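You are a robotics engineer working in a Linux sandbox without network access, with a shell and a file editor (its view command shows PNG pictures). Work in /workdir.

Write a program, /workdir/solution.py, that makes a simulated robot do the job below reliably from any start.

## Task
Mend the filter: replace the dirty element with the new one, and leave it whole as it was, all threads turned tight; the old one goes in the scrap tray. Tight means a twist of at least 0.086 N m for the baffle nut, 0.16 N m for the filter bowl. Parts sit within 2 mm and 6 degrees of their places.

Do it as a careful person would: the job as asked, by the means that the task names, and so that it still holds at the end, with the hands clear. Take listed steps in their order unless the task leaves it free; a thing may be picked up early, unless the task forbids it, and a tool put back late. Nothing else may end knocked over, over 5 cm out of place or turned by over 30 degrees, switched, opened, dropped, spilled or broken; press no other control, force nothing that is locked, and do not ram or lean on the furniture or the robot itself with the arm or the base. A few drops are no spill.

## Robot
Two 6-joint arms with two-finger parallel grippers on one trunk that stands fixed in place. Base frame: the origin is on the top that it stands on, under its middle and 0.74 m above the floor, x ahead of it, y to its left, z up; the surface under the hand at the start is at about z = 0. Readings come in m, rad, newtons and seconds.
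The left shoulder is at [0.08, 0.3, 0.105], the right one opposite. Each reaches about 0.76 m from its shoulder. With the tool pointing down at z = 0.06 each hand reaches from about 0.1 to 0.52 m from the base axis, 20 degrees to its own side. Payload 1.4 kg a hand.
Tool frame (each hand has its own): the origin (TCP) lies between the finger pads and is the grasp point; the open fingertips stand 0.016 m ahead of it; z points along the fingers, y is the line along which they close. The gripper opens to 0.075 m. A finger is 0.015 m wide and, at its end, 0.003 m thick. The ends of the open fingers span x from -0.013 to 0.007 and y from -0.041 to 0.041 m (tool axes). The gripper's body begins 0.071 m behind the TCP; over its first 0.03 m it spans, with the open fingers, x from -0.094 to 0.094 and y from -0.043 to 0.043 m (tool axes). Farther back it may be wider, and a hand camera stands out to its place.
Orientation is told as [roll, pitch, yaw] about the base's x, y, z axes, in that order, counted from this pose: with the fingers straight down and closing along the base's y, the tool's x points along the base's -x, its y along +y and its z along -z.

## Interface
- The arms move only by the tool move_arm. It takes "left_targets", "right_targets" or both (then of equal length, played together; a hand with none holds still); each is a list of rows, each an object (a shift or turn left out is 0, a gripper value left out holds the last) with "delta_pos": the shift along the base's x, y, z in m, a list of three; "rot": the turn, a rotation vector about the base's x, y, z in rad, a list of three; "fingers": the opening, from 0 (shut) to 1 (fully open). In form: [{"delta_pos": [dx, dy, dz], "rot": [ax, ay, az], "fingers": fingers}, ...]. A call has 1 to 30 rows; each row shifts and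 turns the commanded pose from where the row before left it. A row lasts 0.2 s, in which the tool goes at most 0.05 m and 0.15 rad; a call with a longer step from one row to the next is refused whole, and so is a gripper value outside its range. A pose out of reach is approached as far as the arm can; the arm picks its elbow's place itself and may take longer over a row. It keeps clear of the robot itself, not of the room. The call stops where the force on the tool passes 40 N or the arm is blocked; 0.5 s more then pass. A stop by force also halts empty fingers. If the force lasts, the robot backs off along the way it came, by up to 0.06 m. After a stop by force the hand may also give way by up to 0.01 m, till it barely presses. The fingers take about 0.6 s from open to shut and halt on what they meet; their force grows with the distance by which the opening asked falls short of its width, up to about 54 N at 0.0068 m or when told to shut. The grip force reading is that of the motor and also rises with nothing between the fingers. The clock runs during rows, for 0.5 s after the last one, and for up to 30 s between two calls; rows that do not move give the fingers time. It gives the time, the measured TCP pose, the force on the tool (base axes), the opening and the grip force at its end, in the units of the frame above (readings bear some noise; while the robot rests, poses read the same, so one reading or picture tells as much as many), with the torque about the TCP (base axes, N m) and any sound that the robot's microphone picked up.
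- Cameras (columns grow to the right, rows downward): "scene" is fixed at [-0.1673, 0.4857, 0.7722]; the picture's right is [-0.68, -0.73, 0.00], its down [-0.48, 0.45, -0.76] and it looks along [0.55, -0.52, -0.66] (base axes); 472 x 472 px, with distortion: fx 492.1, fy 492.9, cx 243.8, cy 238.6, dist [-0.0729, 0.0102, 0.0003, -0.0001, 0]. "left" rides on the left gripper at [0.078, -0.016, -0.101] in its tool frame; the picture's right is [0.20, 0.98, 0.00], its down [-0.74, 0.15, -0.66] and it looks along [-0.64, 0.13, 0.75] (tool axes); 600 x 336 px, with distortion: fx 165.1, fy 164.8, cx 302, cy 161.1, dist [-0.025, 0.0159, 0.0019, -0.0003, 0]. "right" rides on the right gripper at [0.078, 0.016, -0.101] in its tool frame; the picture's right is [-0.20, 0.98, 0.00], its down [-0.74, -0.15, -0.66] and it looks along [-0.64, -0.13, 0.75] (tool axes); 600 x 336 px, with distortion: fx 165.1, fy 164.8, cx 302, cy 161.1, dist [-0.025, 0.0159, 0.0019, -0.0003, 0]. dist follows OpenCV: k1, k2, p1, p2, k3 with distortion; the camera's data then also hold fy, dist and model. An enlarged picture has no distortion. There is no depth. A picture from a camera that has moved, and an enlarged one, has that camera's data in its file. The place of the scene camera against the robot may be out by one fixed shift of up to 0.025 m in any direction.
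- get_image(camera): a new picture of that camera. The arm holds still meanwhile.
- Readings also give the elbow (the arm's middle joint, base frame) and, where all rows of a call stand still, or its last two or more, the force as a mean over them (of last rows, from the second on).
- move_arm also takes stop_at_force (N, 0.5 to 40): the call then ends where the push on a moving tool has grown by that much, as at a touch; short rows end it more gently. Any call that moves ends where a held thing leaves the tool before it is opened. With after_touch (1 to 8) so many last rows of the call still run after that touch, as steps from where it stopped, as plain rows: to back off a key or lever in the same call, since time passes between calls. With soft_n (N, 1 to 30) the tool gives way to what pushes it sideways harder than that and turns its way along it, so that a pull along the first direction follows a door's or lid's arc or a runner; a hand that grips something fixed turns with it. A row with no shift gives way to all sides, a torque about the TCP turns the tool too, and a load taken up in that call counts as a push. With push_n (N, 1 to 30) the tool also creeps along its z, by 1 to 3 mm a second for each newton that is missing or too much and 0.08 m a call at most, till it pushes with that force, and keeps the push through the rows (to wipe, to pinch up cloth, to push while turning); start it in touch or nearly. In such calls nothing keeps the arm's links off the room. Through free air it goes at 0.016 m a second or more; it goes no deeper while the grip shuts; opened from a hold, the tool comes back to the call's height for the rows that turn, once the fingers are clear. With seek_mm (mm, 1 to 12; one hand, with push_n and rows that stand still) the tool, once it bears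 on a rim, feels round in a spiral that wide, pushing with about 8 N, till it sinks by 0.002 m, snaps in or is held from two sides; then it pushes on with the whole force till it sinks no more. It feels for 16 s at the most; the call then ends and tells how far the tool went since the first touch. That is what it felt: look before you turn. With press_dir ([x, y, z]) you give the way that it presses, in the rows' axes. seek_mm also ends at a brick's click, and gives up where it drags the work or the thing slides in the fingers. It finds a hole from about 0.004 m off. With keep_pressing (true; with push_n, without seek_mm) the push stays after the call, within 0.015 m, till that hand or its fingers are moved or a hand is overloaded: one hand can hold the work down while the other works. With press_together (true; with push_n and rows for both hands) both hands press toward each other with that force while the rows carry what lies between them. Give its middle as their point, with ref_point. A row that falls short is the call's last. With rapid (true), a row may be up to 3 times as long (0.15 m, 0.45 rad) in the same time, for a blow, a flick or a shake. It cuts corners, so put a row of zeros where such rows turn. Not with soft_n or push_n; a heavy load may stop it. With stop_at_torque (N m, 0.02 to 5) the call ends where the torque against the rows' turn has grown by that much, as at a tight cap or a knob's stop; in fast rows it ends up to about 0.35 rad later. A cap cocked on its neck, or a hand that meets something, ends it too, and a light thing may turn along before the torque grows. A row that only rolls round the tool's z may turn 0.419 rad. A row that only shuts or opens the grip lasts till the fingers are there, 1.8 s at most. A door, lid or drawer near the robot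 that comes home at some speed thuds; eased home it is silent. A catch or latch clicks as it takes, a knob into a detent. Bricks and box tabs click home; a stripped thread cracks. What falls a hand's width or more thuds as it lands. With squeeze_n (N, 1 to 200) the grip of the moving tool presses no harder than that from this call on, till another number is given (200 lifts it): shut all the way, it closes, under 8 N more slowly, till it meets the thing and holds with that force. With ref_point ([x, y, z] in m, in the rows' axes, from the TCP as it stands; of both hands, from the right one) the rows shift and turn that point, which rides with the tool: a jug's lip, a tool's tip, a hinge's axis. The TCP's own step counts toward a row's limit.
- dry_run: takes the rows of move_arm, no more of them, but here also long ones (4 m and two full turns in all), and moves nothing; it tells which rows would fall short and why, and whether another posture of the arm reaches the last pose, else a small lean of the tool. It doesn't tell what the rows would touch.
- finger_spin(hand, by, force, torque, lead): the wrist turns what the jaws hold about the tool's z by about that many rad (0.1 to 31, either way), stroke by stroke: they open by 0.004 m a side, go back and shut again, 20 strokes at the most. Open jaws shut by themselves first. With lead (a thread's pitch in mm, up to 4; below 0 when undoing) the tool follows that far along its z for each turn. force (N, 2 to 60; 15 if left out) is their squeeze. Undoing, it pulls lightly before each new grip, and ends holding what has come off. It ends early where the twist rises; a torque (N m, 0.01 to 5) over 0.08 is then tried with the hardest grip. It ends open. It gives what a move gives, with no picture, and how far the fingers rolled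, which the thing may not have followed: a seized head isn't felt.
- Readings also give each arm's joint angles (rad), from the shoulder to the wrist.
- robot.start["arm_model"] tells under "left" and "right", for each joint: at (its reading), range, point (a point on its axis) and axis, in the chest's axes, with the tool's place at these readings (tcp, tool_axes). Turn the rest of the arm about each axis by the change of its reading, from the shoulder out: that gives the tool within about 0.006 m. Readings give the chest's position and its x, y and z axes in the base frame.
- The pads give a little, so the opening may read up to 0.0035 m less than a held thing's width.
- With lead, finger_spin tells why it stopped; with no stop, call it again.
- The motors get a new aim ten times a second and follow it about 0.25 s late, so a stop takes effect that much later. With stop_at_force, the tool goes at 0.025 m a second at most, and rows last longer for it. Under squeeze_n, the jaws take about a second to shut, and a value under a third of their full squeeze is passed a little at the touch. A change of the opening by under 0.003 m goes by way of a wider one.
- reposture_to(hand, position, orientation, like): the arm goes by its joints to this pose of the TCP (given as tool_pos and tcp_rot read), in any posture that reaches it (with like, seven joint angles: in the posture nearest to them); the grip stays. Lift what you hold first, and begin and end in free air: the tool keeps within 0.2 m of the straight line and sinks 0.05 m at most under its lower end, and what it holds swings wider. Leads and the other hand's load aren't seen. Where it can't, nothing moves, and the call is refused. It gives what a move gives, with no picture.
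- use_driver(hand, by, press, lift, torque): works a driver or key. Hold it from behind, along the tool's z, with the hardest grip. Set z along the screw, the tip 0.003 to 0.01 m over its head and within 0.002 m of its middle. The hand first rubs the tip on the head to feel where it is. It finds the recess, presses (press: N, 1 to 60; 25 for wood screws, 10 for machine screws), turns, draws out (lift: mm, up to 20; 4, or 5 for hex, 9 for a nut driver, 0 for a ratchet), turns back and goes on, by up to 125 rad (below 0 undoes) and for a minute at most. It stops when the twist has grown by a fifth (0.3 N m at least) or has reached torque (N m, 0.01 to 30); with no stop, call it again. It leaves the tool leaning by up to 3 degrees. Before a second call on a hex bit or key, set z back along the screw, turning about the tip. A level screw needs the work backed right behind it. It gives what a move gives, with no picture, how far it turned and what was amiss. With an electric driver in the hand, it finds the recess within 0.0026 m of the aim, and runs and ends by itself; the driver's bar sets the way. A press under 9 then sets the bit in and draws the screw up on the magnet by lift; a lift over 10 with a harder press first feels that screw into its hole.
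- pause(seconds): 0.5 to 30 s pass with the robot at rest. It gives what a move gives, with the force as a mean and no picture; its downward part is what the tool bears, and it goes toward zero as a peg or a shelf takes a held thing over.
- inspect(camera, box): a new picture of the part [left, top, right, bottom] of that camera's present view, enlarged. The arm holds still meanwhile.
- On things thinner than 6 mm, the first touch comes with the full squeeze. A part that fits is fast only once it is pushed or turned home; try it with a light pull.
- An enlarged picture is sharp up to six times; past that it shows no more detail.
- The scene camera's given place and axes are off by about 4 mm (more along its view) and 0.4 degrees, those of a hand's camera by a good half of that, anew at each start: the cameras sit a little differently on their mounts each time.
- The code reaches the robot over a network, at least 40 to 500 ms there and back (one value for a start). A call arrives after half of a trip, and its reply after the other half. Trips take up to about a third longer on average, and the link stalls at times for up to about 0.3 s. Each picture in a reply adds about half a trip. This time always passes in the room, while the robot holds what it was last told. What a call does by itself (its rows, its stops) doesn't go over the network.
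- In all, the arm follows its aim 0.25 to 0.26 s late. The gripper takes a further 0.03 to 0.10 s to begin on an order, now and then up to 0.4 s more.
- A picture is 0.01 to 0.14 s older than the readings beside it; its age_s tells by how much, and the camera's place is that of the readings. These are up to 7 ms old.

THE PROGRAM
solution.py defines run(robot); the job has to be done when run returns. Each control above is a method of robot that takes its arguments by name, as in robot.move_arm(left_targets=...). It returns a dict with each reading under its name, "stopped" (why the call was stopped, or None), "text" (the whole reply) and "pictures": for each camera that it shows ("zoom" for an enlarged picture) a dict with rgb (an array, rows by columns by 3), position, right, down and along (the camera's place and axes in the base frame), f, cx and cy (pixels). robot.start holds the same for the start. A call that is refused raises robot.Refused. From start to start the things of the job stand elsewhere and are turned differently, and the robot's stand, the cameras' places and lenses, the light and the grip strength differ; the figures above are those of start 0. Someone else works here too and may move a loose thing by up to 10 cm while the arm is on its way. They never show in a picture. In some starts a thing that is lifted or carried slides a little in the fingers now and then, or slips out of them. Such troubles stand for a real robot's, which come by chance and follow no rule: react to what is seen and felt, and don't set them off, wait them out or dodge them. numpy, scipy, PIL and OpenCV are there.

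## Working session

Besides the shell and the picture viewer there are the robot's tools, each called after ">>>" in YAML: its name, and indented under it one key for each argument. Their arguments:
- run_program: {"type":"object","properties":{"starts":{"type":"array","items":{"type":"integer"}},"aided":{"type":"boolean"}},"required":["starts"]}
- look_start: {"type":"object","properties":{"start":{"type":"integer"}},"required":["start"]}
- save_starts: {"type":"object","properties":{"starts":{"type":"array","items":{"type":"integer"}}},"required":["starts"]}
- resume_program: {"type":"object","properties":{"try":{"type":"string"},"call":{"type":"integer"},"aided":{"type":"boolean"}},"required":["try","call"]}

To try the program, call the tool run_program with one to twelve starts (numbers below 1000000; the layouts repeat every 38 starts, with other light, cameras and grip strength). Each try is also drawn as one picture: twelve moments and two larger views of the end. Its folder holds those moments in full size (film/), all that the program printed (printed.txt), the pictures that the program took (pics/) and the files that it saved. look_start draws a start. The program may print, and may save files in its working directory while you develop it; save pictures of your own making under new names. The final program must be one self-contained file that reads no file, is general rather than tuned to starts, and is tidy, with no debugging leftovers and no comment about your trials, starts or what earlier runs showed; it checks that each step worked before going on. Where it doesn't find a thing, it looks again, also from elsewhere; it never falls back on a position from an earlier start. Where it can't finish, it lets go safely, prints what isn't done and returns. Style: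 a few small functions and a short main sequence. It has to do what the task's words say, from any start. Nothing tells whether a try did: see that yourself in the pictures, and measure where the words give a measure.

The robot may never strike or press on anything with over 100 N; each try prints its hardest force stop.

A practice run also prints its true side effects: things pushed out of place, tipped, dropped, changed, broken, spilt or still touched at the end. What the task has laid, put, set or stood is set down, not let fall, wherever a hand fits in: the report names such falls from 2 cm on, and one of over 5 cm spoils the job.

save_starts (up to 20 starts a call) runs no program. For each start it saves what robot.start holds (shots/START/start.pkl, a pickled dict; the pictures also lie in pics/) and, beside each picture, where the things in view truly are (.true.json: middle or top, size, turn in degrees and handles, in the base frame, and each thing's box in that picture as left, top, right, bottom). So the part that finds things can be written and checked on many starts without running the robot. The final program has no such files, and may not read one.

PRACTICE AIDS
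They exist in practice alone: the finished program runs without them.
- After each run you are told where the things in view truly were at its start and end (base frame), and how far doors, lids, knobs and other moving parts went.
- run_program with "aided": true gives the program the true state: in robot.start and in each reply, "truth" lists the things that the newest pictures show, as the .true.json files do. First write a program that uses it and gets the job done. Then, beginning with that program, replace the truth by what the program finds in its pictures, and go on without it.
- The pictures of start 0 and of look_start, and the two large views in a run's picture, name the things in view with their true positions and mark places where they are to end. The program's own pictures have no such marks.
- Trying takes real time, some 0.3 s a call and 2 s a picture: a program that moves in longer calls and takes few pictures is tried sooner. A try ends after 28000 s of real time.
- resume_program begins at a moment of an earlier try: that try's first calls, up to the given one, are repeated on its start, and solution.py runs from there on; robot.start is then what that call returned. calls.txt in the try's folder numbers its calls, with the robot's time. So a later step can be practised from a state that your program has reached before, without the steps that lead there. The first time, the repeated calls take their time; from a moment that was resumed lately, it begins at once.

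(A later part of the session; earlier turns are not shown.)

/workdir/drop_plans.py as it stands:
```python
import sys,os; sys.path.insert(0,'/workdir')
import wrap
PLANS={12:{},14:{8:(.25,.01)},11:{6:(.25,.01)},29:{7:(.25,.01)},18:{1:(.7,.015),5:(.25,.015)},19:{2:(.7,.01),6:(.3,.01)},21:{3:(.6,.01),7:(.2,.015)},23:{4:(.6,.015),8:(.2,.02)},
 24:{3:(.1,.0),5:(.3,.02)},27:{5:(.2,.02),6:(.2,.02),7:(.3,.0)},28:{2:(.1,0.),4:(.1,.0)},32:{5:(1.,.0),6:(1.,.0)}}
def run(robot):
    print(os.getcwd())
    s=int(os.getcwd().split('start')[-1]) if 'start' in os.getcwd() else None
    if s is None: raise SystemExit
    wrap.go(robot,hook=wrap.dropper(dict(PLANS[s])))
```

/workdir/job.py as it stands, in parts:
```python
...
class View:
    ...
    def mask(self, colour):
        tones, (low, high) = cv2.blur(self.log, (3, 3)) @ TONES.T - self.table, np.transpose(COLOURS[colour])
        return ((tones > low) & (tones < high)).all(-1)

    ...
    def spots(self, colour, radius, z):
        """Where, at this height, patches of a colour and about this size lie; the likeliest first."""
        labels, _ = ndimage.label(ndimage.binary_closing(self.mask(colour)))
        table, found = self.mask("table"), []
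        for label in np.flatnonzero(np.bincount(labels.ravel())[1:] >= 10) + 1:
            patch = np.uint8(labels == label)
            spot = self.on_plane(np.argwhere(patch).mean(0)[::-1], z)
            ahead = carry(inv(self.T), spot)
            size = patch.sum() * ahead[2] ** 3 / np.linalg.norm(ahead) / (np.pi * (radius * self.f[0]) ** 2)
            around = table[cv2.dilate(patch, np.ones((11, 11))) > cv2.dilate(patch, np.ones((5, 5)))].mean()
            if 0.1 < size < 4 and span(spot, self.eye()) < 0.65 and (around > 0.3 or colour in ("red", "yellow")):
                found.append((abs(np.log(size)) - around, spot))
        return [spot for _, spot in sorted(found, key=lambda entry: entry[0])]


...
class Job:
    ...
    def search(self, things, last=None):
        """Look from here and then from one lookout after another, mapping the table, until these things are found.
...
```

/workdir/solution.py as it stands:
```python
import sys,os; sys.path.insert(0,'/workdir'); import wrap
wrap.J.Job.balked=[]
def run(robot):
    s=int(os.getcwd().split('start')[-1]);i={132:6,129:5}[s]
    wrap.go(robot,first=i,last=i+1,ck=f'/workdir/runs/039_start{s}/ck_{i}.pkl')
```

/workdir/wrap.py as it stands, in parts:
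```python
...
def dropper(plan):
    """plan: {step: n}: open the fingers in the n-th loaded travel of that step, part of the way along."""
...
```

```bash
cd /workdir && cat > mv.py <<'E'
import glob,re,numpy as np
seen=set()
for f in sorted(glob.glob('runs/0[23]*_start*/log.txt')):
    last={};ev={}
    for l in open(f):
        m=re.search(r'measure (bowl guard|filter bowl|baffle nut|dirty element|new element|scrap tray) (\w+) .*true \(\[(.*?)\]',l)
        if 'DROPPED' in l: break
        g=re.search(r'\] grip (\w+ \w+)',l)
        if g: last.pop(g[1],None)
        if m:
            p=np.array(eval('['+m[3]+']'))
            if m[1] in last and np.linalg.norm(p-last[m[1]])>0.008: ev.setdefault(m[1],[last[m[1]]]).append(p)
            last[m[1]]=p
    for n,v in ev.items():
        a,b=v[0],v[-1];sp=lambda p:min(np.hypot(p[0]-.08,p[1]-s) for s in(.3,-.3))
        print(f.split('/')[1],n,a[:2],'->',b[:2],'d',round(np.linalg.norm(a-b),3),'base',round(sp(a),2),round(sp(b),2),'r',round(np.hypot(*b[:2]),2))
E
python3 mv.py
```

```text
029_start46 bowl guard [0.411 0.192] -> [0.426 0.29 ] d 0.099 base 0.35 0.35 r 0.52
029_start47 bowl guard [ 0.325 -0.387] -> [ 0.301 -0.456] d 0.073 base 0.26 0.27 r 0.55
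029_start48 baffle nut [0.251 0.235] -> [0.298 0.177] d 0.075 base 0.18 0.25 r 0.35
032_start51 new element [0.152 0.061] -> [ 0.121 -0.029] d 0.095 base 0.25 0.27 r 0.12
032_start57 filter bowl [0.266 0.202] -> [0.207 0.138] d 0.087 base 0.21 0.21 r 0.25
032_start61 bowl guard [ 0.321 -0.219] -> [ 0.267 -0.239] d 0.058 base 0.25 0.2 r 0.36
033_start71 filter bowl [ 0.321 -0.164] -> [ 0.407 -0.116] d 0.098 base 0.28 0.38 r 0.42
034_start108 new element [ 0.353 -0.418] -> [ 0.289 -0.46 ] d 0.077 base 0.3 0.26 r 0.54
034_start75 baffle nut [0.272 0.313] -> [0.323 0.305] d 0.052 base 0.19 0.24 r 0.44
037_start115 baffle nut [0.249 0.319] -> [0.21  0.265] d 0.067 base 0.17 0.13 r 0.34
039_start129 new element [ 0.274 -0.237] -> [ 0.199 -0.196] d 0.085 base 0.2 0.16 r 0.28
039_start132 baffle nut [0.233 0.282] -> [0.169 0.291] d 0.065 base 0.15 0.09 r 0.34
039_start159 baffle nut [0.172 0.104] -> [0.185 0.185] d 0.082 base 0.22 0.16 r 0.26
```

```bash
cd /workdir && cp job.py job_v5.py && sed -i 's/    print(os.getcwd())\n//' drop_plans.py && grep -v "print(os.getcwd())" drop_plans.py > solution.py
```

```text
(no output)
```

>>> run_program:
  starts: [11,14,18,19,21,23,24,27,28,29,32]
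  aided: true

```text
start 11: the program ran to its end; ended at 607 s after 372 calls; force stops 0; side effects: none; picture: runs/042_start11/film.png
truly, at the start (base frame, m): new element middle [0.209, -0.253, 0.014], turned -58.0 degrees; baffle nut middle [0.268, -0.375, 0.091], turned -90.0 degrees; filter bowl middle [0.268, -0.375, 0.086], turned -90.0 degrees; bowl guard middle [0.268, -0.375, 0.074], turned -90.0 degrees; dirty element middle [0.268, -0.375, 0.068], turned -90.0 degrees; scrap tray top [0.186, -0.456, 0.004], turned -62.0 degrees; air filter leaflet middle [0.446, -0.37, 0.133], turned -80.0 degrees; signal tower leaflet middle [0.537, 0.185, 0.133], turned -90.0 degrees; scrap tray middle [0.186, -0.456, 0.015], turned 118.0 degrees; buzzer middle [0.318, 0.06, 0.014], turned 90.0 degrees; red lens middle [0.198, 0.08, 0.029], turned 90.0 degrees; green lens middle [0.228, -0.005, 0.029], turned 90.0 degrees
truly, at the end (base frame, m): new element middle [0.268, -0.375, 0.068], turned -154.0 degrees; baffle nut middle [0.268, -0.375, 0.091], turned -58.0 degrees; filter bowl middle [0.268, -0.375, 0.086], turned 56.0 degrees; bowl guard middle [0.268, -0.375, 0.074], turned -89.0 degrees; dirty element middle [0.186, -0.458, 0.018], turned -39.0 degrees; scrap tray top [0.186, -0.457, 0.004], turned -62.0 degrees; air filter leaflet middle [0.446, -0.37, 0.133], turned -80.0 degrees; scrap tray middle [0.186, -0.457, 0.015], turned 118.0 degrees; buzzer middle [0.318, 0.06, 0.014], turned 90.0 degrees; signal tower leaflet middle [0.537, 0.185, 0.133], turned -90.0 degrees; green lens middle [0.228, -0.005, 0.029], turned 90.0 degrees
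Setback with the baffle nut: dropped on purpose
DONE t 606 calls 372

start 14: the program ran to its end; ended at 647 s after 449 calls; force stops 0; side effects: none; picture: runs/042_start14/film.png
truly, at the start (base frame, m): new element middle [0.193, 0.085, 0.014], turned -23.0 degrees; baffle nut middle [0.268, 0.075, 0.091], turned -90.0 degrees; filter bowl middle [0.268, 0.075, 0.086], turned -90.0 degrees; bowl guard middle [0.268, 0.075, 0.074], turned -90.0 degrees; scrap tray top [0.196, -0.049, 0.004], turned -8.0 degrees; air filter leaflet middle [0.511, 0.159, 0.133], turned -88.0 degrees; green lens middle [0.228, 0.445, 0.029], turned 90.0 degrees; buzzer middle [0.318, 0.51, 0.014], turned 90.0 degrees; red lens middle [0.198, 0.53, 0.029], turned 90.0 degrees; scrap tray middle [0.196, -0.049, 0.015], turned 172.0 degrees; signal tower leaflet middle [0.537, 0.635, 0.133], turned -90.0 degrees
truly, at the end (base frame, m): new element middle [0.268, 0.075, 0.068], turned -55.0 degrees; baffle nut middle [0.268, 0.075, 0.091], turned -111.0 degrees; filter bowl middle [0.268, 0.075, 0.086], turned 57.0 degrees; bowl guard middle [0.268, 0.075, 0.074], turned -107.0 degrees; dirty element middle [0.188, -0.071, 0.018], turned -140.0 degrees; scrap tray top [0.195, -0.05, 0.004], turned -8.0 degrees; green lens middle [0.228, 0.445, 0.029], turned 90.0 degrees; buzzer middle [0.318, 0.51, 0.014], turned 90.0 degrees; red lens middle [0.198, 0.53, 0.029], turned 90.0 degrees; air filter leaflet middle [0.511, 0.159, 0.133], turned -88.0 degrees; scrap tray middle [0.195, -0.05, 0.015], turned 172.0 degrees
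Setback with the bowl guard: dropped on purpose
DONE t 646 calls 449

start 18: the program ran to its end; ended at 772 s after 479 calls; force stops 0; side effects: none; picture: runs/042_start18/film.png
truly, at the start (base frame, m): new element middle [0.176, 0.067, 0.014], turned -140.0 degrees; baffle nut middle [0.268, 0.075, 0.091], turned -90.0 degrees; filter bowl middle [0.268, 0.075, 0.086], turned -90.0 degrees; bowl guard middle [0.268, 0.075, 0.074], turned -90.0 degrees; dirty element middle [0.268, 0.075, 0.068], turned -90.0 degrees; scrap tray top [0.176, -0.055, 0.004], turned 68.0 degrees; green lens middle [0.228, 0.445, 0.029], turned 90.0 degrees; buzzer middle [0.318, 0.51, 0.014], turned 90.0 degrees; air filter leaflet middle [0.448, -0.002, 0.133], turned -85.0 degrees; scrap tray middle [0.176, -0.055, 0.015], turned -112.0 degrees; signal tower leaflet middle [0.537, 0.635, 0.133], turned -90.0 degrees
truly, at the end (base frame, m): new element middle [0.268, 0.075, 0.068], turned -131.0 degrees; baffle nut middle [0.268, 0.075, 0.091], turned -77.0 degrees; filter bowl middle [0.268, 0.075, 0.086], turned 46.0 degrees; bowl guard middle [0.268, 0.075, 0.074], turned -97.0 degrees; dirty element middle [0.19, -0.06, 0.018], turned -97.0 degrees; scrap tray top [0.181, -0.054, 0.004], turned 69.0 degrees; green lens middle [0.228, 0.445, 0.029], turned 90.0 degrees; buzzer middle [0.318, 0.51, 0.014], turned 90.0 degrees; red lens middle [0.198, 0.53, 0.029], turned 90.0 degrees; scrap tray middle [0.181, -0.054, 0.015], turned -111.0 degrees; air filter leaflet middle [0.448, -0.002, 0.133], turned -85.0 degrees; signal tower leaflet middle [0.537, 0.635, 0.133], turned -90.0 degrees
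Setback with the bowl guard: dropped on purpose
Setback with the new element: dropped on purpose
DONE t 772 calls 479

start 19: the program ran to its end; ended at 282 s after 176 calls; force stops 0; side effects: none; picture: runs/042_start19/film.png
truly, at the start (base frame, m): new element middle [0.367, 0.162, 0.014], turned 31.0 degrees; baffle nut middle [0.368, 0.075, 0.091], turned -90.0 degrees; filter bowl middle [0.368, 0.075, 0.086], turned -90.0 degrees; bowl guard middle [0.368, 0.075, 0.074], turned -90.0 degrees; dirty element middle [0.368, 0.075, 0.068], turned -90.0 degrees; scrap tray top [0.25, -0.09, 0.004], turned 118.0 degrees; green lens middle [0.328, 0.445, 0.029], turned 90.0 degrees; air filter leaflet middle [0.525, 0.129, 0.133], turned -94.0 degrees; buzzer middle [0.418, 0.51, 0.014], turned 90.0 degrees; red lens middle [0.298, 0.53, 0.029], turned 90.0 degrees; scrap tray middle [0.25, -0.09, 0.015], turned -62.0 degrees; signal tower leaflet middle [0.637, 0.635, 0.133], turned -90.0 degrees
truly, at the end (base frame, m): new element middle [0.384, 0.162, 0.014], turned 21.0 degrees; baffle nut middle [0.368, 0.075, 0.091], turned -90.0 degrees; filter bowl middle [0.263, 0.125, 0.022], turned 54.0 degrees; bowl guard middle [0.242, 0.081, 0.03], turned -113.0 degrees; dirty element middle [0.368, 0.075, 0.068], turned -90.0 degrees; scrap tray top [0.25, -0.09, 0.004], turned 118.0 degrees; scrap tray middle [0.25, -0.09, 0.015], turned -62.0 degrees; air filter leaflet middle [0.525, 0.129, 0.133], turned -94.0 degrees; green lens middle [0.328, 0.445, 0.029], turned 90.0 degrees
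Setback with the filter bowl: dropped on purpose
Setback with the filter bowl: the hand has no room or does not reach
Setback with the filter bowl: the hand has no room or does not reach
Setback with the filter bowl: the hand has no room or does not reach
Setback with the filter bowl: the hand has no room or does not reach
Setback with the filter bowl: the hand has no room or does not reach
FAILED Setback('too many setbacks with the filter bowl') t 280 call 176

start 21: the program ran to its end; ended at 804 s after 503 calls; force stops 0; side effects: none; picture: runs/042_start21/film.png
truly, at the start (base frame, m): new element middle [0.308, -0.168, 0.014], turned -39.0 degrees; baffle nut middle [0.268, -0.275, 0.091], turned -90.0 degrees; filter bowl middle [0.268, -0.275, 0.086], turned -90.0 degrees; bowl guard middle [0.268, -0.275, 0.074], turned -90.0 degrees; dirty element middle [0.268, -0.275, 0.068], turned -90.0 degrees; scrap tray top [0.351, -0.457, 0.004], turned 85.0 degrees; signal tower leaflet middle [0.537, 0.285, 0.133], turned -90.0 degrees; buzzer middle [0.318, 0.16, 0.014], turned 90.0 degrees; scrap tray middle [0.351, -0.457, 0.015], turned -95.0 degrees; air filter leaflet middle [0.471, -0.167, 0.133], turned -94.0 degrees; red lens middle [0.198, 0.18, 0.029], turned 90.0 degrees; green lens middle [0.228, 0.095, 0.029], turned 90.0 degrees
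truly, at the end (base frame, m): new element middle [0.268, -0.275, 0.068], turned -139.0 degrees; baffle nut middle [0.268, -0.275, 0.091], turned -82.0 degrees; filter bowl middle [0.268, -0.275, 0.086], turned -88.0 degrees; bowl guard middle [0.268, -0.275, 0.074], turned -96.0 degrees; dirty element middle [0.35, -0.46, 0.018], turned -110.0 degrees; scrap tray top [0.351, -0.457, 0.004], turned 85.0 degrees; red lens middle [0.198, 0.18, 0.029], turned 90.0 degrees; buzzer middle [0.318, 0.16, 0.014], turned 90.0 degrees; green lens middle [0.228, 0.095, 0.029], turned 90.0 degrees; scrap tray middle [0.351, -0.457, 0.015], turned -95.0 degrees; air filter leaflet middle [0.471, -0.167, 0.133], turned -94.0 degrees; signal tower leaflet middle [0.537, 0.285, 0.133], turned -90.0 degrees
Setback with the baffle nut: dropped on purpose
Setback with the filter bowl: dropped on purpose
DONE t 804 calls 503

start 23: the program ran to its end; ended at 665 s after 434 calls; force stops 0; side effects: wj element dirty was dropped, not set down; picture: runs/042_start23/film.png
truly, at the start (base frame, m): new element middle [0.276, -0.464, 0.014], turned -5.0 degrees; baffle nut middle [0.268, -0.325, 0.091], turned -90.0 degrees; filter bowl middle [0.268, -0.325, 0.086], turned -90.0 degrees; bowl guard middle [0.268, -0.325, 0.074], turned -90.0 degrees; dirty element middle [0.268, -0.325, 0.068], turned -90.0 degrees; scrap tray top [0.162, -0.455, 0.004], turned 94.0 degrees; air filter leaflet middle [0.483, -0.277, 0.133], turned -92.0 degrees; signal tower leaflet middle [0.537, 0.235, 0.133], turned -90.0 degrees; buzzer middle [0.318, 0.11, 0.014], turned 90.0 degrees; red lens middle [0.198, 0.13, 0.029], turned 90.0 degrees; green lens middle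 [0.228, 0.045, 0.029], turned 90.0 degrees; scrap tray middle [0.162, -0.455, 0.015], turned -86.0 degrees
truly, at the end (base frame, m): new element middle [0.276, -0.464, 0.014], turned -5.0 degrees; baffle nut middle [0.279, -0.561, 0.009], turned 137.0 degrees; filter bowl middle [0.223, -0.1, 0.042], turned 8.0 degrees; dirty element middle [0.16, -0.457, 0.018], turned -79.0 degrees; scrap tray top [0.162, -0.455, 0.004], turned 94.0 degrees; scrap tray middle [0.162, -0.455, 0.015], turned -86.0 degrees; red lens middle [0.198, 0.13, 0.029], turned 90.0 degrees; buzzer middle [0.318, 0.11, 0.014], turned 90.0 degrees; green lens middle [0.228, 0.045, 0.029], turned 90.0 degrees; signal tower leaflet middle [0.537, 0.235, 0.133], turned -90.0 degrees; air filter leaflet middle [0.483, -0.277, 0.133], turned -92.0 degrees
Setback with the dirty element: dropped on purpose
Setback with the dirty element: the dirty element is not to be seen
Setback with the dirty element: the dirty element is not to be seen
Setback with the dirty element: the dirty element is not to be seen
FAILED RuntimeError('step too long') t 665 call 434

start 24: the program ran to its end; ended at 776 s after 441 calls; force stops 0; side effects: none; picture: runs/042_start24/film.png
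truly, at the start (base frame, m): new element middle [0.177, 0.071, 0.014], turned 115.0 degrees; baffle nut middle [0.268, 0.075, 0.091], turned -90.0 degrees; filter bowl middle [0.268, 0.075, 0.086], turned -90.0 degrees; bowl guard middle [0.268, 0.075, 0.074], turned -90.0 degrees; scrap tray top [0.279, -0.088, 0.004], turned 127.0 degrees; air filter leaflet middle [0.481, 0.147, 0.133], turned -97.0 degrees; green lens middle [0.228, 0.445, 0.029], turned 90.0 degrees; buzzer middle [0.318, 0.51, 0.014], turned 90.0 degrees; scrap tray middle [0.279, -0.088, 0.015], turned -53.0 degrees; red lens middle [0.198, 0.53, 0.029], turned 90.0 degrees; signal tower leaflet middle [0.537, 0.635, 0.133], turned -90.0 degrees
truly, at the end (base frame, m): new element middle [0.268, 0.075, 0.068], turned -153.0 degrees; baffle nut middle [0.268, 0.075, 0.091], turned 149.0 degrees; filter bowl middle [0.268, 0.075, 0.086], turned 55.0 degrees; bowl guard middle [0.268, 0.075, 0.074], turned -90.0 degrees; dirty element middle [0.281, -0.089, 0.018], turned -27.0 degrees; scrap tray top [0.279, -0.088, 0.004], turned 127.0 degrees; green lens middle [0.228, 0.445, 0.029], turned 90.0 degrees; buzzer middle [0.318, 0.51, 0.014], turned 90.0 degrees; scrap tray middle [0.279, -0.088, 0.015], turned -53.0 degrees; air filter leaflet middle [0.481, 0.147, 0.133], turned -97.0 degrees; red lens middle [0.198, 0.53, 0.029], turned 90.0 degrees; signal tower leaflet middle [0.537, 0.635, 0.133], turned -90.0 degrees
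Setback with the baffle nut: dropped on purpose
Setback with the new element: dropped on purpose
DONE t 776 calls 441

start 27: the program ran to its end; ended at 673 s after 522 calls; force stops 0; side effects: none; picture: runs/042_start27/film.png
truly, at the start (base frame, m): new element middle [0.234, 0.037, 0.014], turned 14.0 degrees; baffle nut middle [0.368, 0.075, 0.091], turned -90.0 degrees; filter bowl middle [0.368, 0.075, 0.086], turned -90.0 degrees; bowl guard middle [0.368, 0.075, 0.074], turned -90.0 degrees; dirty element middle [0.368, 0.075, 0.068], turned -90.0 degrees; scrap tray top [0.267, -0.071, 0.004], turned 55.0 degrees; green lens middle [0.328, 0.445, 0.029], turned 90.0 degrees; buzzer middle [0.418, 0.51, 0.014], turned 90.0 degrees; red lens middle [0.298, 0.53, 0.029], turned 90.0 degrees; scrap tray middle [0.267, -0.071, 0.015], turned -125.0 degrees; air filter leaflet middle [0.569, 0.012, 0.133], turned -106.0 degrees; signal tower leaflet middle [0.637, 0.635, 0.133], turned -90.0 degrees
truly, at the end (base frame, m): new element middle [0.368, 0.075, 0.068], turned 35.0 degrees; baffle nut middle [0.368, 0.075, 0.091], turned -62.0 degrees; filter bowl middle [0.368, 0.075, 0.086], turned 76.0 degrees; bowl guard middle [0.368, 0.075, 0.074], turned -90.0 degrees; dirty element middle [0.267, -0.069, 0.018], turned -81.0 degrees; scrap tray top [0.267, -0.071, 0.004], turned 55.0 degrees; green lens middle [0.328, 0.445, 0.029], turned 90.0 degrees; red lens middle [0.298, 0.53, 0.029], turned 90.0 degrees; scrap tray middle [0.267, -0.071, 0.015], turned -125.0 degrees; buzzer middle [0.418, 0.51, 0.014], turned 90.0 degrees; air filter leaflet middle [0.569, 0.012, 0.133], turned -106.0 degrees
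Setback with the new element: dropped on purpose
Setback with the baffle nut: dropped on purpose
Setback with the filter bowl: dropped on purpose
Setback with the filter bowl: a place is out of reach
Setback with the filter bowl: a place is out of reach
DONE t 673 calls 522

start 28: the program ran to its end; ended at 606 s after 410 calls; force stops 0; side effects: none; picture: runs/042_start28/film.png
truly, at the start (base frame, m): new element middle [0.237, 0.139, 0.014], turned 119.0 degrees; baffle nut middle [0.318, 0.025, 0.091], turned -90.0 degrees; filter bowl middle [0.318, 0.025, 0.086], turned -90.0 degrees; bowl guard middle [0.318, 0.025, 0.074], turned -90.0 degrees; dirty element middle [0.318, 0.025, 0.068], turned -90.0 degrees; scrap tray top [0.253, -0.1, 0.004], turned 78.0 degrees; green lens middle [0.278, 0.395, 0.029], turned 90.0 degrees; buzzer middle [0.368, 0.46, 0.014], turned 90.0 degrees; red lens middle [0.248, 0.48, 0.029], turned 90.0 degrees; scrap tray middle [0.253, -0.1, 0.015], turned -102.0 degrees; air filter leaflet middle [0.524, 0.07, 0.133], turned -79.0 degrees; signal tower leaflet middle [0.587, 0.585, 0.133], turned -90.0 degrees
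truly, at the end (base frame, m): new element middle [0.318, 0.025, 0.068], turned 98.0 degrees; baffle nut middle [0.318, 0.025, 0.091], turned -62.0 degrees; filter bowl middle [0.318, 0.025, 0.086], turned -80.0 degrees; bowl guard middle [0.318, 0.025, 0.074], turned -90.0 degrees; dirty element middle [0.253, -0.103, 0.018], turned -56.0 degrees; scrap tray top [0.253, -0.1, 0.004], turned 78.0 degrees; green lens middle [0.278, 0.395, 0.029], turned 90.0 degrees; red lens middle [0.248, 0.48, 0.029], turned 90.0 degrees; scrap tray middle [0.253, -0.1, 0.015], turned -102.0 degrees; air filter leaflet middle [0.524, 0.07, 0.133], turned -79.0 degrees; signal tower leaflet middle [0.587, 0.585, 0.133], turned -90.0 degrees
Setback with the filter bowl: dropped on purpose
Setback with the dirty element: dropped on purpose
DONE t 606 calls 410

start 29: the program ran to its end; ended at 598 s after 388 calls; force stops 0; side effects: none; picture: runs/042_start29/film.png
truly, at the start (base frame, m): new element middle [0.126, -0.127, 0.014], turned 143.0 degrees; baffle nut middle [0.218, -0.325, 0.091], turned -90.0 degrees; filter bowl middle [0.218, -0.325, 0.086], turned -90.0 degrees; bowl guard middle [0.218, -0.325, 0.074], turned -90.0 degrees; dirty element middle [0.218, -0.325, 0.068], turned -90.0 degrees; scrap tray top [0.303, -0.34, 0.004], turned -101.0 degrees; signal tower leaflet middle [0.487, 0.235, 0.133], turned -90.0 degrees; scrap tray middle [0.303, -0.34, 0.015], turned 79.0 degrees; air filter leaflet middle [0.47, -0.303, 0.133], turned -88.0 degrees; buzzer middle [0.268, 0.11, 0.014], turned 90.0 degrees; red lens middle [0.148, 0.13, 0.029], turned 90.0 degrees; green lens middle [0.178, 0.045, 0.029], turned 90.0 degrees
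truly, at the end (base frame, m): new element middle [0.218, -0.325, 0.068], turned 132.0 degrees; baffle nut middle [0.218, -0.325, 0.091], turned -55.0 degrees; filter bowl middle [0.218, -0.325, 0.086], turned 61.0 degrees; bowl guard middle [0.218, -0.325, 0.074], turned -89.0 degrees; dirty element middle [0.305, -0.34, 0.018], turned -40.0 degrees; scrap tray top [0.303, -0.34, 0.004], turned -101.0 degrees; scrap tray middle [0.303, -0.34, 0.015], turned 79.0 degrees; air filter leaflet middle [0.47, -0.303, 0.133], turned -88.0 degrees; red lens middle [0.148, 0.13, 0.029], turned 90.0 degrees; buzzer middle [0.268, 0.11, 0.014], turned 90.0 degrees; signal tower leaflet middle [0.487, 0.235, 0.133], turned -90.0 degrees; green lens middle [0.178, 0.045, 0.029], turned 90.0 degrees
Setback with the filter bowl: dropped on purpose
DONE t 598 calls 388

start 32: the program ran to its end; ended at 746 s after 471 calls; force stops 0; side effects: none; picture: runs/042_start32/film.png
truly, at the start (base frame, m): new element middle [0.353, -0.418, 0.014], turned 111.0 degrees; baffle nut middle [0.368, -0.325, 0.091], turned -90.0 degrees; filter bowl middle [0.368, -0.325, 0.086], turned -90.0 degrees; bowl guard middle [0.368, -0.325, 0.074], turned -90.0 degrees; scrap tray top [0.321, -0.177, 0.004], turned 3.0 degrees; air filter leaflet middle [0.528, -0.273, 0.133], turned -96.0 degrees; scrap tray middle [0.321, -0.177, 0.015], turned -177.0 degrees; red lens middle [0.298, 0.13, 0.029], turned 90.0 degrees; buzzer middle [0.418, 0.11, 0.014], turned 90.0 degrees; signal tower leaflet middle [0.637, 0.235, 0.133], turned -90.0 degrees; green lens middle [0.328, 0.045, 0.029], turned 90.0 degrees
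truly, at the end (base frame, m): new element middle [0.417, -0.287, 0.014], turned 95.0 degrees; baffle nut middle [0.237, -0.283, 0.009], turned -177.0 degrees; filter bowl middle [0.255, -0.384, 0.042], turned -71.0 degrees; bowl guard middle [0.295, -0.543, 0.03], turned -131.0 degrees; dirty element middle [0.32, -0.171, 0.018], turned 5.0 degrees; scrap tray top [0.321, -0.177, 0.004], turned 3.0 degrees; scrap tray middle [0.321, -0.177, 0.015], turned -177.0 degrees; red lens middle [0.298, 0.13, 0.029], turned 90.0 degrees; green lens middle [0.328, 0.045, 0.029], turned 90.0 degrees; buzzer middle [0.418, 0.11, 0.014], turned 90.0 degrees; air filter leaflet middle [0.528, -0.273, 0.133], turned -96.0 degrees; signal tower leaflet middle [0.637, 0.235, 0.133], turned -90.0 degrees
Setback with the new element: dropped on purpose
Setback with the new element: the new element is not to be seen
FAILED RuntimeError('step too long') t 746 call 471
```

```bash
cd /workdir && ls runs/042_start19/ov | tail -30 | tr '\n' ' '; grep -v " fit \| down " runs/042_start19/log.txt | sed -n '/DROPPED/,$p' | cut -c1-200 | head -20; grep -v " fit \| down " runs/042_start32/log.txt | sed -n '/DROPPED/,$p' | cut -c1-200 | head -60; ls runs/042_start32/pics | tail -5; cat start0/pics/000_scene.true.json 2>/dev/null | head -c 1500
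```

```text
137_calibrate.jpg 138_height_on_filter.jpg 142_measure.jpg 142_measure1.jpg 145_measure.jpg 145_measure1.jpg 146_measure.jpg 146_measure1.jpg 148_calibrate.jpg 149_height_on_filter.jpg 153_measure.jpg 153_measure1.jpg 155_calibrate.jpg 156_height_on_filter.jpg 158_measure.jpg 158_measure1.jpg 161_measure.jpg 161_measure1.jpg 164_measure.jpg 164_measure1.jpg 166_calibrate.jpg 167_height_on_filter.jpg 171_measure.jpg 171_measure1.jpg 172_measure.jpg 172_measure1.jpg 173_measure.jpg 173_measure1.jpg 176_measure.jpg 176_measure1.jpg [103 175] DROPPED filter bowl
[103 175] SETBACK in travel dropped on purpose tcp [260.5, 205.5, 174.4] roll 0.17 lean 1 gap 0.04 F [0.3, 1.2, 0.2] Mz -0.04 foot-axis [-103.1, 130.1, 140.5]
[107 179] travel  tcp [319.3, 241.0, 80.4] roll 0.42 lean 0 gap 0.0 F [2.7, -1.9, 2.6] Mz -0.02 foot-axis [-44.1, 166.3, 46.5] 
[122 196]   touch filter bowl -8.0 Fz 10.4
[125 200] let_go  tcp [318.8, 235.3, 110.1] roll 0.43 lean 1 gap 0.0692 F [0.0, 0.9, -3.0] Mz 0.03 
[126 200] measure filter bowl False  est [320.1, 239.9, 34.0] lean 0.0 true ([0.263, 0.125, 0.022], 54.0, 90, 126)
[128 200] measure filter bowl True  est [256.5, 121.5, 19.7] lean 1.6 true ([0.263, 0.125, 0.022], 54.0, 90, 128)
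[128 200] search   
[128 200] set_down  tcp [318.8, 235.3, 110.1] roll 0.43 lean 1 gap 0.0692 F [0.0, 0.9, -3.0] Mz 0.03 
[128 200] free_hand  tcp [318.8, 235.3, 110.1] roll 0.43 lean 1 gap 0.0692 F [0.0, 0.9, -3.0] Mz 0.03 
[128 200]   pull 0.5
[129 205] travel  tcp [364.3, 71.5, 170.1] roll -0.01 lean 17 gap 0.0692 F [-5.1, 4.0, -3.7] Mz 0.0 
[131 205] height_on_filter filter bowl   est None lean 1.6 true ([0.263, 0.125, 0.022], 54.0, 90, 131) z None
[133 211] travel  tcp [199.9, 111.8, 202.7] roll 1.34 lean 10 gap 0.0692 F [3.6, -0.5, 3.1] Mz -0.06 
[135 211] measure filter bowl True  est [259.8, 123.7, 20.6] lean 1.6 true ([0.263, 0.125, 0.022], 54.0, 90, 135)
[135 211] search   
[135 211] SETBACK in pick_up the hand has no room or does not reach tcp [199.9, 111.8, 202.7] roll 1.34 lean 10 gap 0.0692 F [3.6, -0.5, 3.1] Mz -0.06
[135 211] free_hand  tcp [199.9, 111.8, 202.7] roll 1.34 lean 10 gap 0.0692 F [3.6, -0.5, 3.1] Mz -0.06 
[135 211]   pull 0.25
[136 216] travel  tcp [369.0, 74.2, 170.5] roll 0.00 lean 17 gap 0.0692 F [2.8, -2.9, 3.1] Mz 0.03 
[220 389] DROPPED new element
[220 389] SETBACK in travel dropped on purpose tcp [370.8, -321.5, 123.9] roll 0.01 lean 18 gap 0.0 F [0.1, -0.8, 1.2] Mz 0.04 foot-axis [1.2, 1.0, 100.9]
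[223 393] free_hand  tcp [369.3, -321.2, 160.8] roll 0.02 lean 17 gap 0.0493 F [-4.2, 0.5, -3.8] Mz -0.04 
[224 394] travel  tcp [371.4, -321.6, 170.2] roll -0.01 lean 17 gap 0.0493 F [-6.1, -0.7, -5.2] Mz 0.1 
[226 394] height_on_filter new element   est None lean 0.0 true ([0.417, -0.287, 0.014], 95.0, 101, 226) z None
[228 394] measure new element False  est None lean 0.0 true ([0.417, -0.287, 0.014], 95.0, 101, 228)
[229 394] measure new element False  est None lean 0.0 true ([0.417, -0.287, 0.014], 95.0, 101, 229)
[230 394] measure new element False  est None lean 0.0 true ([0.417, -0.287, 0.014], 95.0, 101, 230)
[230 394]   pull 0.25
[231 402] travel  tcp [291.3, -357.8, 203.4] roll 1.40 lean 12 gap 0.0493 F [3.2, 0.7, 1.2] Mz -0.06 
[233 402] measure new element False  est None lean 0.0 true ([0.417, -0.287, 0.014], 95.0, 101, 233)
[234 402] measure new element False  est None lean 0.0 true ([0.417, -0.287, 0.014], 95.0, 101, 234)
[235 402] measure new element False  est None lean 0.0 true ([0.417, -0.287, 0.014], 95.0, 101, 235)
[236 411] travel  tcp [296.6, -273.5, 203.2] roll -1.39 lean 12 gap 0.0493 F [3.5, -0.7, 4.0] Mz -0.02 
[238 411] measure new element False  est None lean 0.0 true ([0.417, -0.287, 0.014], 95.0, 101, 238)
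[239 411] measure new element False  est None lean 0.0 true ([0.417, -0.287, 0.014], 95.0, 101, 239)
[240 416] travel  tcp [261.1, -310.6, 196.3] roll 0.00 lean 12 gap 0.0493 F [-2.9, -1.2, -2.7] Mz -0.06 
[242 416] measure new element False  est None lean 0.0 true ([0.417, -0.287, 0.014], 95.0, 101, 242)
[243 416] measure new element False  est None lean 0.0 true ([0.417, -0.287, 0.014], 95.0, 101, 243)
[244 416] measure new element False  est None lean 0.0 true ([0.417, -0.287, 0.014], 95.0, 101, 244)
[245 423] travel  tcp [293.0, -341.3, 202.8] roll 1.47 lean 12 gap 0.0493 F [1.0, -0.1, 2.7] Mz -0.05 
[247 423] measure new element False  est None lean 0.0 true ([0.417, -0.287, 0.014], 95.0, 101, 247)
[248 423] measure new element False  est None lean 0.0 true ([0.417, -0.287, 0.014], 95.0, 101, 248)
[249 423] measure new element False  est None lean 0.0 true ([0.417, -0.287, 0.014], 95.0, 101, 249)
[250 429] travel  tcp [260.0, -298.2, 194.6] roll 0.08 lean 12 gap 0.0493 F [0.1, 1.1, 1.2] Mz 0.03 
[252 429] measure new element False  est None lean 0.0 true ([0.417, -0.287, 0.014], 95.0, 101, 252)
[253 429] measure new element False  est None lean 0.0 true ([0.417, -0.287, 0.014], 95.0, 101, 253)
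[254 429] measure new element False  est None lean 0.0 true ([0.417, -0.287, 0.014], 95.0, 101, 254)
[255 436] travel  tcp [294.0, -255.6, 205.6] roll -1.32 lean 12 gap 0.0493 F [2.4, -0.4, 3.1] Mz 0.06 
[257 436] measure new element False  est None lean 0.0 true ([0.417, -0.287, 0.014], 95.0, 101, 257)
[258 436] measure new element False  est None lean 0.0 true ([0.417, -0.287, 0.014], 95.0, 101, 258)
[259 440] travel  tcp [236.9, -413.7, 199.6] roll -1.32 lean 13 gap 0.0493 F [1.2, 1.4, 1.5] Mz -0.02 
[261 440] measure new element False  est None lean 0.0 true ([0.417, -0.287, 0.014], 95.0, 101, 261)
[262 440] measure new element False  est None lean 0.0 true ([0.417, -0.287, 0.014], 95.0, 101, 262)
[263 447] travel  tcp [217.4, -481.7, 197.7] roll 0.77 lean 11 gap 0.0493 F [-0.1, -1.8, 2.4] Mz -0.06 
[265 447] measure new element False  est None lean 0.0 true ([0.417, -0.287, 0.014], 95.0, 101, 265)
[266 447] measure new element False  est None lean 0.0 true ([0.417, -0.287, 0.014], 95.0, 101, 266)
[267 452] travel  tcp [230.8, -186.0, 200.8] roll 1.47 lean 13 gap 0.0493 F [1.3, -2.4, -0.5] Mz 0.08 
[269 452] measure new element False  est None lean 0.0 true ([0.417, -0.287, 0.014], 95.0, 101, 269)
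[270 452] measure new element False  est None lean 0.0 true ([0.417, -0.287, 0.014], 95.0, 101, 270)
[271 459] travel  tcp [215.9, -113.9, 201.4] roll -0.62 lean 11 gap 0.0493 F [0.1, 3.1, 2.9] Mz 0.02 
[273 459] measure new element False  est None lean 0.0 true ([0.417, -0.287, 0.014], 95.0, 101, 273)
[274 459] measure new element False  est None lean 0.0 true ([0.417, -0.287, 0.014], 95.0, 101, 274)
[275 465] travel  tcp [149.5, -122.1, 197.5] roll 1.18 lean 13 gap 0.0493 F [3.3, 2.8, 2.9] Mz -0.06 
[277 465] measure new element False  est None lean 0.0 true ([0.417, -0.287, 0.014], 95.0, 101, 277)
[278 465] measure new element False  est None lean 0.0 true ([0.417, -0.287, 0.014], 95.0, 101, 278)
[279 465] measure new element False  est None lean 0.0 true ([0.417, -0.287, 0.014], 95.0, 101, 279)
[280 473] travel  tcp [148.7, -475.9, 194.8] roll -1.04 lean 12 gap 0.0493 F [2.7, -1.0, 2.2] Mz -0.04 
[282 473] measure new element False  est None lean 0.0 true ([0.417, -0.287, 0.014], 95.0, 101, 282)
[283 473] measure new element False  est None lean 0.0 true ([0.417, -0.287, 0.014], 95.0, 101, 283)
[285 473] measure new element False  est None lean 0.0 true ([0.417, -0.287, 0.014], 95.0, 101, 285)
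[286 473] measure new element False  est None lean 0.0 true ([0.417, -0.287, 0.014], 95.0, 101, 286)
[287 483] travel  tcp [293.6, -357.4, 204.6] roll 1.41 lean 12 gap 0.0493 F [-0.2, -1.1, -0.3] Mz -0.04 
[289 483] measure new element False  est None lean 0.0 true ([0.417, -0.287, 0.014], 95.0, 101, 289)
[290 483] measure new element False  est None lean 0.0 true ([0.417, -0.287, 0.014], 95.0, 101, 290)
[291 483] measure new element False  est None lean 0.0 true ([0.417, -0.287, 0.014], 95.0, 101, 291)
[292 492] travel  tcp [296.0, -272.4, 203.7] roll -1.37 lean 12 gap 0.0493 F [1.7, 1.3, 1.8] Mz 0.03 
[294 492] measure new element False  est None lean 0.0 true ([0.417, -0.287, 0.014], 95.0, 101, 294)
[295 492] measure new element False  est None lean 0.0 true ([0.417, -0.287, 0.014], 95.0, 101, 295)
[296 497] travel  tcp [260.7, -312.1, 196.4] roll -0.00 lean 12 gap 0.0493 F [0.7, 0.6, 0.1] Mz -0.03 
518_right.png
519_zoom.json
519_zoom.png
520_zoom.json
520_zoom.png
```

```bash
cd /workdir && for f in runs/0{2[6-9],3[0-9]}_start*/printed.txt; do if grep -q "Setback" $f && ! grep -q purpose $f; then echo "$f: $(grep Setback $f | cut -c14-90 | tr '\n' ';') $(tail -1 $f | cut -c1-40)"; fi; done; ls -d runs/0{2[6-9],3[0-9]}_start* | wc -l
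```

```text
runs/029_start44/printed.txt: the baffle nut: a place is out of reach; DONE t 667 calls 376
runs/030_start44/printed.txt: the baffle nut: the baffle nut is not in the fingers as it should be;the baffle nut: the baffle nut is not in the fingers as it should be; DONE t 762 calls 418
runs/032_start54/printed.txt: k('the filter is not to be seen') t 99 call 67; FAILED Setback('the filter is not to be 
runs/032_start60/printed.txt: the filter bowl: something lies under the filter bowl;the filter bowl: something lies under the filter bowl;the filter bowl: something lies under the filter bowl;the filter bowl: something lies under the filter bowl;the filter bowl: something lies under the filter bowl;the filter bowl: something lies under the filter bowl;k('too many setbacks with the filter bowl') t 176 call 145; FAILED Setback('too many setbacks with t
runs/033_start49/printed.txt: the filter bowl: the filter bowl touches down too early;the filter bowl: the filter bowl touches down too early; DONE t 601 calls 430
runs/034_start83/printed.txt: the dirty element: the dirty element touches down too early; DONE t 695 calls 428
runs/037_start121/printed.txt: the dirty element: the dirty element touches down too early; DONE t 659 calls 421
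runs/038_start120/printed.txt: the dirty element: the dirty element touches down too early; DONE t 395 calls 266
runs/039_start129/printed.txt: the new element: the arm falls short;the new element: the arm falls short; DONE t 639 calls 454
runs/039_start132/printed.txt: the baffle nut: the arm falls short;the baffle nut: the arm falls short;the baffle nut: the arm falls short;the baffle nut: the arm falls short;the baffle nut: the arm falls short; DONE t 646 calls 443
85
```

```bash
cd /workdir && grep -n "STEP 4" runs/042_start23/log.txt; grep -v " down " runs/042_start23/log.txt | sed -n '/DROPPED/,$p' | cut -c1-200 | head -24; python3 - <<'E'
s=open('job.py').read()
a='''        table, found = self.mask("table"), []
'''
b='''        table, found = self.mask("table") | self.mask("yellow"), []
'''
assert a in s
open('job.py','w').write(s.replace(a,b))
E
cat > solution.py <<'E'
import sys,os; sys.path.insert(0,'/workdir'); import wrap
def run(robot):
    wrap.go(robot,first=4,last=5,ck='/workdir/runs/042_start23/ck_4.pkl',hook=wrap.dropper({4:(.6,.015)}))
E
```

```text
148:[196 282] === STEP 4 put the dirty element in the scrap tray
[205 296] DROPPED dirty element
[205 296] SETBACK in travel dropped on purpose tcp [158.8, -454.5, 127.3] roll 0.18 lean 16 gap 0.0511 F [0.1, -0.6, -0.1] Mz 0.01 foot-axis [-107.7, -128.0, 106.6]
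[209 301] travel  tcp [221.4, -639.2, 64.9] roll -1.01 lean 17 gap 0.0004 F [-0.3, -1.2, 1.8] Mz 0.0 foot-axis [-46.1, -315.7, 44.2] 
[219 309]   touch dirty element -1.1 Fz 6.0
[222 312] let_go  tcp [219.8, -637.6, 62.0] roll -1.00 lean 17 gap 0.0497 F [0.1, 1.0, -1.5] Mz -0.04 
[223 312]   fit measure 0.01 d [-2.7, -0.5, -0.1] [0.0, -0.0, 0.0]
[223 312] measure dirty element False  est [218.1, -641.8, 12.9] lean 0.0 true ([0.16, -0.457, 0.018], -79.0, 0, 223)
[225 316] travel  tcp [117.6, -532.6, 204.9] roll 0.42 lean 12 gap 0.0497 F [2.2, -3.0, 3.0] Mz -0.03 
[227 322] travel  tcp [197.7, -488.4, 199.9] roll -2.37 lean 11 gap 0.0497 F [-0.7, 1.6, -1.2] Mz 0.0 
[229 325] travel  tcp [141.8, -482.0, 192.4] roll -0.98 lean 11 gap 0.0497 F [1.4, 2.3, -1.8] Mz -0.1 
[231 330] travel  tcp [294.3, -341.5, 202.8] roll 1.56 lean 11 gap 0.0497 F [0.5, 0.2, 0.9] Mz -0.03 
[233 334] travel  tcp [257.9, -300.6, 194.1] roll 0.17 lean 11 gap 0.0497 F [0.8, 0.1, 0.1] Mz 0.01 
[235 334]   fit measure 0.15 d [5.1, -10.2, -3.6] [-0.0, 0.0, 0.0]
[235 334]   fit measure 0.34 d [10.0, -6.0, -1.0] [0.0, 0.0, -1.8]
[235 334] measure dirty element False  est [218.1, -641.8, 12.9] lean 0.0 true ([0.16, -0.457, 0.018], -79.0, 0, 235)
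[236 337] travel  tcp [290.6, -254.9, 201.5] roll -1.23 lean 11 gap 0.0497 F [-0.9, -0.4, -1.5] Mz 0.09 
[238 339] travel  tcp [234.9, -412.6, 195.9] roll -1.23 lean 12 gap 0.0497 F [3.5, 0.0, 2.0] Mz -0.04 
[240 344] travel  tcp [212.1, -482.4, 202.4] roll 0.86 lean 11 gap 0.0497 F [1.5, -1.5, 2.5] Mz 0.0 
[242 347] travel  tcp [234.1, -185.0, 193.3] roll 1.55 lean 11 gap 0.0497 F [0.5, -1.7, 0.2] Mz 0.09 
[244 351] travel  tcp [213.0, -121.6, 201.1] roll -0.53 lean 11 gap 0.0497 F [0.8, 1.0, 1.6] Mz 0.07 
[246 351]   fit measure 0.19 d [6.9, 3.9, 0.1] [0.0, -0.1, 0.0]
[246 351]   fit measure 0.20 d [-13.1, -1.7, -3.5] [-0.0, 0.0, 1.6]
[246 351] measure dirty element False  est [218.1, -641.8, 12.9] lean 0.0 true ([0.16, -0.457, 0.018], -79.0, 0, 246)
[247 355] travel  tcp [149.2, -124.7, 197.0] roll 1.27 lean 12 gap 0.0497 F [0.6, 1.2, 1.5] Mz -0.05 
```

>>> resume_program:
  try: "runs/042_start23"
  call: 196
  aided: true

```text
start 23: the program ran to its end; ended at 340 s after 60 calls; force stops 0; side effects: wj element dirty was dropped, not set down; picture: runs/043_start23/film.png
truly, at the start (base frame, m): new element middle [0.276, -0.464, 0.014], turned -5.0 degrees; baffle nut middle [0.268, -0.325, 0.091], turned -90.0 degrees; filter bowl middle [0.268, -0.325, 0.086], turned -90.0 degrees; bowl guard middle [0.268, -0.325, 0.074], turned -90.0 degrees; dirty element middle [0.268, -0.325, 0.068], turned -90.0 degrees; scrap tray top [0.162, -0.455, 0.004], turned 94.0 degrees; air filter leaflet middle [0.483, -0.277, 0.133], turned -92.0 degrees; signal tower leaflet middle [0.537, 0.235, 0.133], turned -90.0 degrees; buzzer middle [0.318, 0.11, 0.014], turned 90.0 degrees; red lens middle [0.198, 0.13, 0.029], turned 90.0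 degrees; green lens middle [0.228, 0.045, 0.029], turned 90.0 degrees; scrap tray middle [0.162, -0.455, 0.015], turned -86.0 degrees
truly, at the end (base frame, m): new element middle [0.276, -0.464, 0.014], turned -5.0 degrees; baffle nut middle [0.279, -0.561, 0.009], turned 137.0 degrees; filter bowl middle [0.223, -0.1, 0.042], turned 8.0 degrees; bowl guard middle [0.298, -0.193, 0.03], turned -60.0 degrees; dirty element middle [0.161, -0.452, 0.018], turned -77.0 degrees; scrap tray top [0.162, -0.456, 0.004], turned 94.0 degrees; scrap tray middle [0.162, -0.456, 0.015], turned -86.0 degrees; red lens middle [0.198, 0.13, 0.029], turned 90.0 degrees; buzzer middle [0.318, 0.11, 0.014], turned 90.0 degrees; green lens middle [0.228, 0.045, 0.029], turned 90.0 degrees; signal tower leaflet middle [0.537, 0.235, 0.133], turned -90.0 degrees; air filter leaflet middle [0.483, -0.277, 0.133], turned -92.0 degrees
Setback with the dirty element: dropped on purpose
DONE t 340 calls 256
```

```bash
cd /workdir && grep -v " down \| fit " runs/043_start23/log.txt | cut -c1-170 | tail -12; cat > turned.py <<'E'
import glob,re,sys
for f in sorted(glob.glob('runs/03[79]_start*/log.txt')):
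    t=open(f).read();out=[]
    for a,b in(('STEP 6','STEP 7'),('STEP 7','STEP 8')):
        s=t[t.index(a):t.index(b)];s=s[s.rindex('see_load'):]
        tot=0;roll=None;seq=[]
        for l in s.split('\n'):
            m=re.search(r'\] (grip|stroke|tighten) .*roll (\S+).*gap (\S+).*Mz (\S+)',l)
            if not m: continue
            r,g=float(m[2]),float(m[3])
            if m[1]=='grip': roll=r
            elif 'foot-axis' in l:
                tot+=(1.9 if roll is None else roll)-r;roll=r;seq.append(m[4])
        out.append(f"{tot/6.283:.2f} {' '.join(seq[-4:])}")
    print(f.split('/')[1],' | '.join(out))
E
python3 turned.py
```

```text
[232 319] measure dirty element True  est [160.2, -461.5, 12.3] lean 0.0 true ([0.16, -0.456, 0.018], -79.0, 0, 232)
[232 319] search   
[234 322] travel  tcp [158.9, -464.2, 58.5] roll 0.16 lean 17 gap 0.049 F [1.1, -0.8, 3.0] Mz -0.02 
[235 322] measure dirty element True  est [161.5, -456.6, 17.2] lean 0.0 true ([0.16, -0.456, 0.018], -79.0, 0, 235)
[238 327] grip dirty element  tcp [157.9, -456.5, 23.6] roll 0.16 lean 16 gap 0.0232 F [0.8, 0.1, 1.5] Mz -0.01 foot-axis [-109.0, -130.5, 0.6] 
[238 327] pick_up dirty element  tcp [157.9, -456.5, 23.6] roll 0.16 lean 16 gap 0.0232 F [0.8, 0.1, 1.5] Mz -0.01 foot-axis [-109.0, -130.5, 0.6] 
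[240 328] travel  tcp [163.7, -462.1, 69.0] roll 0.18 lean 17 gap 0.0232 F [-0.7, 1.0, -2.9] Mz -0.01 foot-axis [-102.8, -136.2, 46.0] 
[241 328] measure scrap tray True  est [163.5, -455.9, 15.8] lean 0.0 true ([0.162, -0.455, 0.015], -86.0, 0, 241)
[252 337]   touch dirty element 0.2 Fz 11.3
[255 340] let_go  tcp [160.7, -454.3, 62.8] roll 0.18 lean 17 gap 0.0491 F [-2.3, 2.2, -3.0] Mz 0.09 
[256 340] measure dirty element True  est [162.9, -453.1, 17.9] lean 0.0 true ([0.161, -0.452, 0.018], -77.0, 0, 256)
[256 340] set_down  tcp [160.7, -454.3, 62.8] roll 0.18 lean 17 gap 0.0491 F [-2.3, 2.2, -3.0] Mz 0.09 
037_start111 5.97 0.1 0.08 -0.11 0.26 | 2.02 0.09 0.07 -0.24 0.65
037_start114 6.09 -0.11 0.24 -0.06 0.27 | 2.03 0.06 0.08 -0.23 0.64
037_start115 6.04 0.06 0.04 -0.11 0.25 | 2.01 0.06 0.08 -0.2 0.56
037_start116 6.00 0.0 0.05 -0.15 0.33 | 2.04 0.13 0.16 -0.21 0.68
037_start117 5.99 0.07 0.06 -0.12 0.3 | 2.02 0.13 0.09 -0.16 0.67
037_start118 5.98 0.06 0.03 -0.12 0.29 | 2.02 0.09 0.12 -0.23 0.5
037_start119 5.98 0.02 0.05 -0.13 0.28 | 2.04 0.03 0.08 -0.19 0.77
037_start120 6.48 0.11 0.06 -0.07 0.3 | 2.04 0.09 0.09 -0.22 0.54
037_start121 6.01 0.08 0.05 -0.16 0.31 | 2.03 0.08 0.12 -0.23 0.71
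037_start122 6.08 -0.12 0.24 -0.1 0.29 | 2.07 0.11 0.1 -0.18 0.5
037_start133 6.06 -0.12 0.23 -0.06 0.3 | 2.08 0.06 0.08 -0.22 0.58
037_start98 6.00 0.05 0.07 -0.17 0.31 | 2.05 0.08 0.11 -0.21 0.65
039_start123 5.98 0.09 0.07 -0.14 0.28 | 2.04 0.09 0.11 -0.18 0.75
039_start124 6.00 0.06 0.06 -0.17 0.26 | 2.04 0.1 0.13 -0.24 0.66
039_start125 6.01 0.01 0.07 -0.12 0.42 | 2.01 0.0 0.07 -0.2 0.51
039_start126 6.01 0.07 0.06 -0.06 0.29 | 2.04 0.08 0.09 -0.22 0.46
039_start127 6.01 0.05 0.08 -0.16 0.35 | 2.04 0.05 0.08 -0.19 0.75
039_start128 5.98 0.06 0.07 -0.08 0.26 | 2.02 0.07 0.05 -0.27 0.44
039_start129 6.00 0.08 0.04 -0.15 0.27 | 2.04 0.12 0.09 -0.28 0.63
039_start130 6.02 0.08 0.13 -0.14 0.28 | 2.03 0.03 0.08 -0.13 0.62
039_start131 6.00 0.04 0.1 -0.2 0.33 | 2.02 0.08 0.12 -0.19 0.75
039_start132 5.98 0.03 0.05 -0.16 0.27 | 2.07 0.09 0.08 -0.24 0.69
039_start158 6.00 0.12 0.09 -0.1 0.26 | 2.04 0.1 0.07 -0.22 0.69
039_start159 6.02 0.09 0.07 -0.08 0.42 | 2.07 0.06 0.07 -0.22 0.57
```

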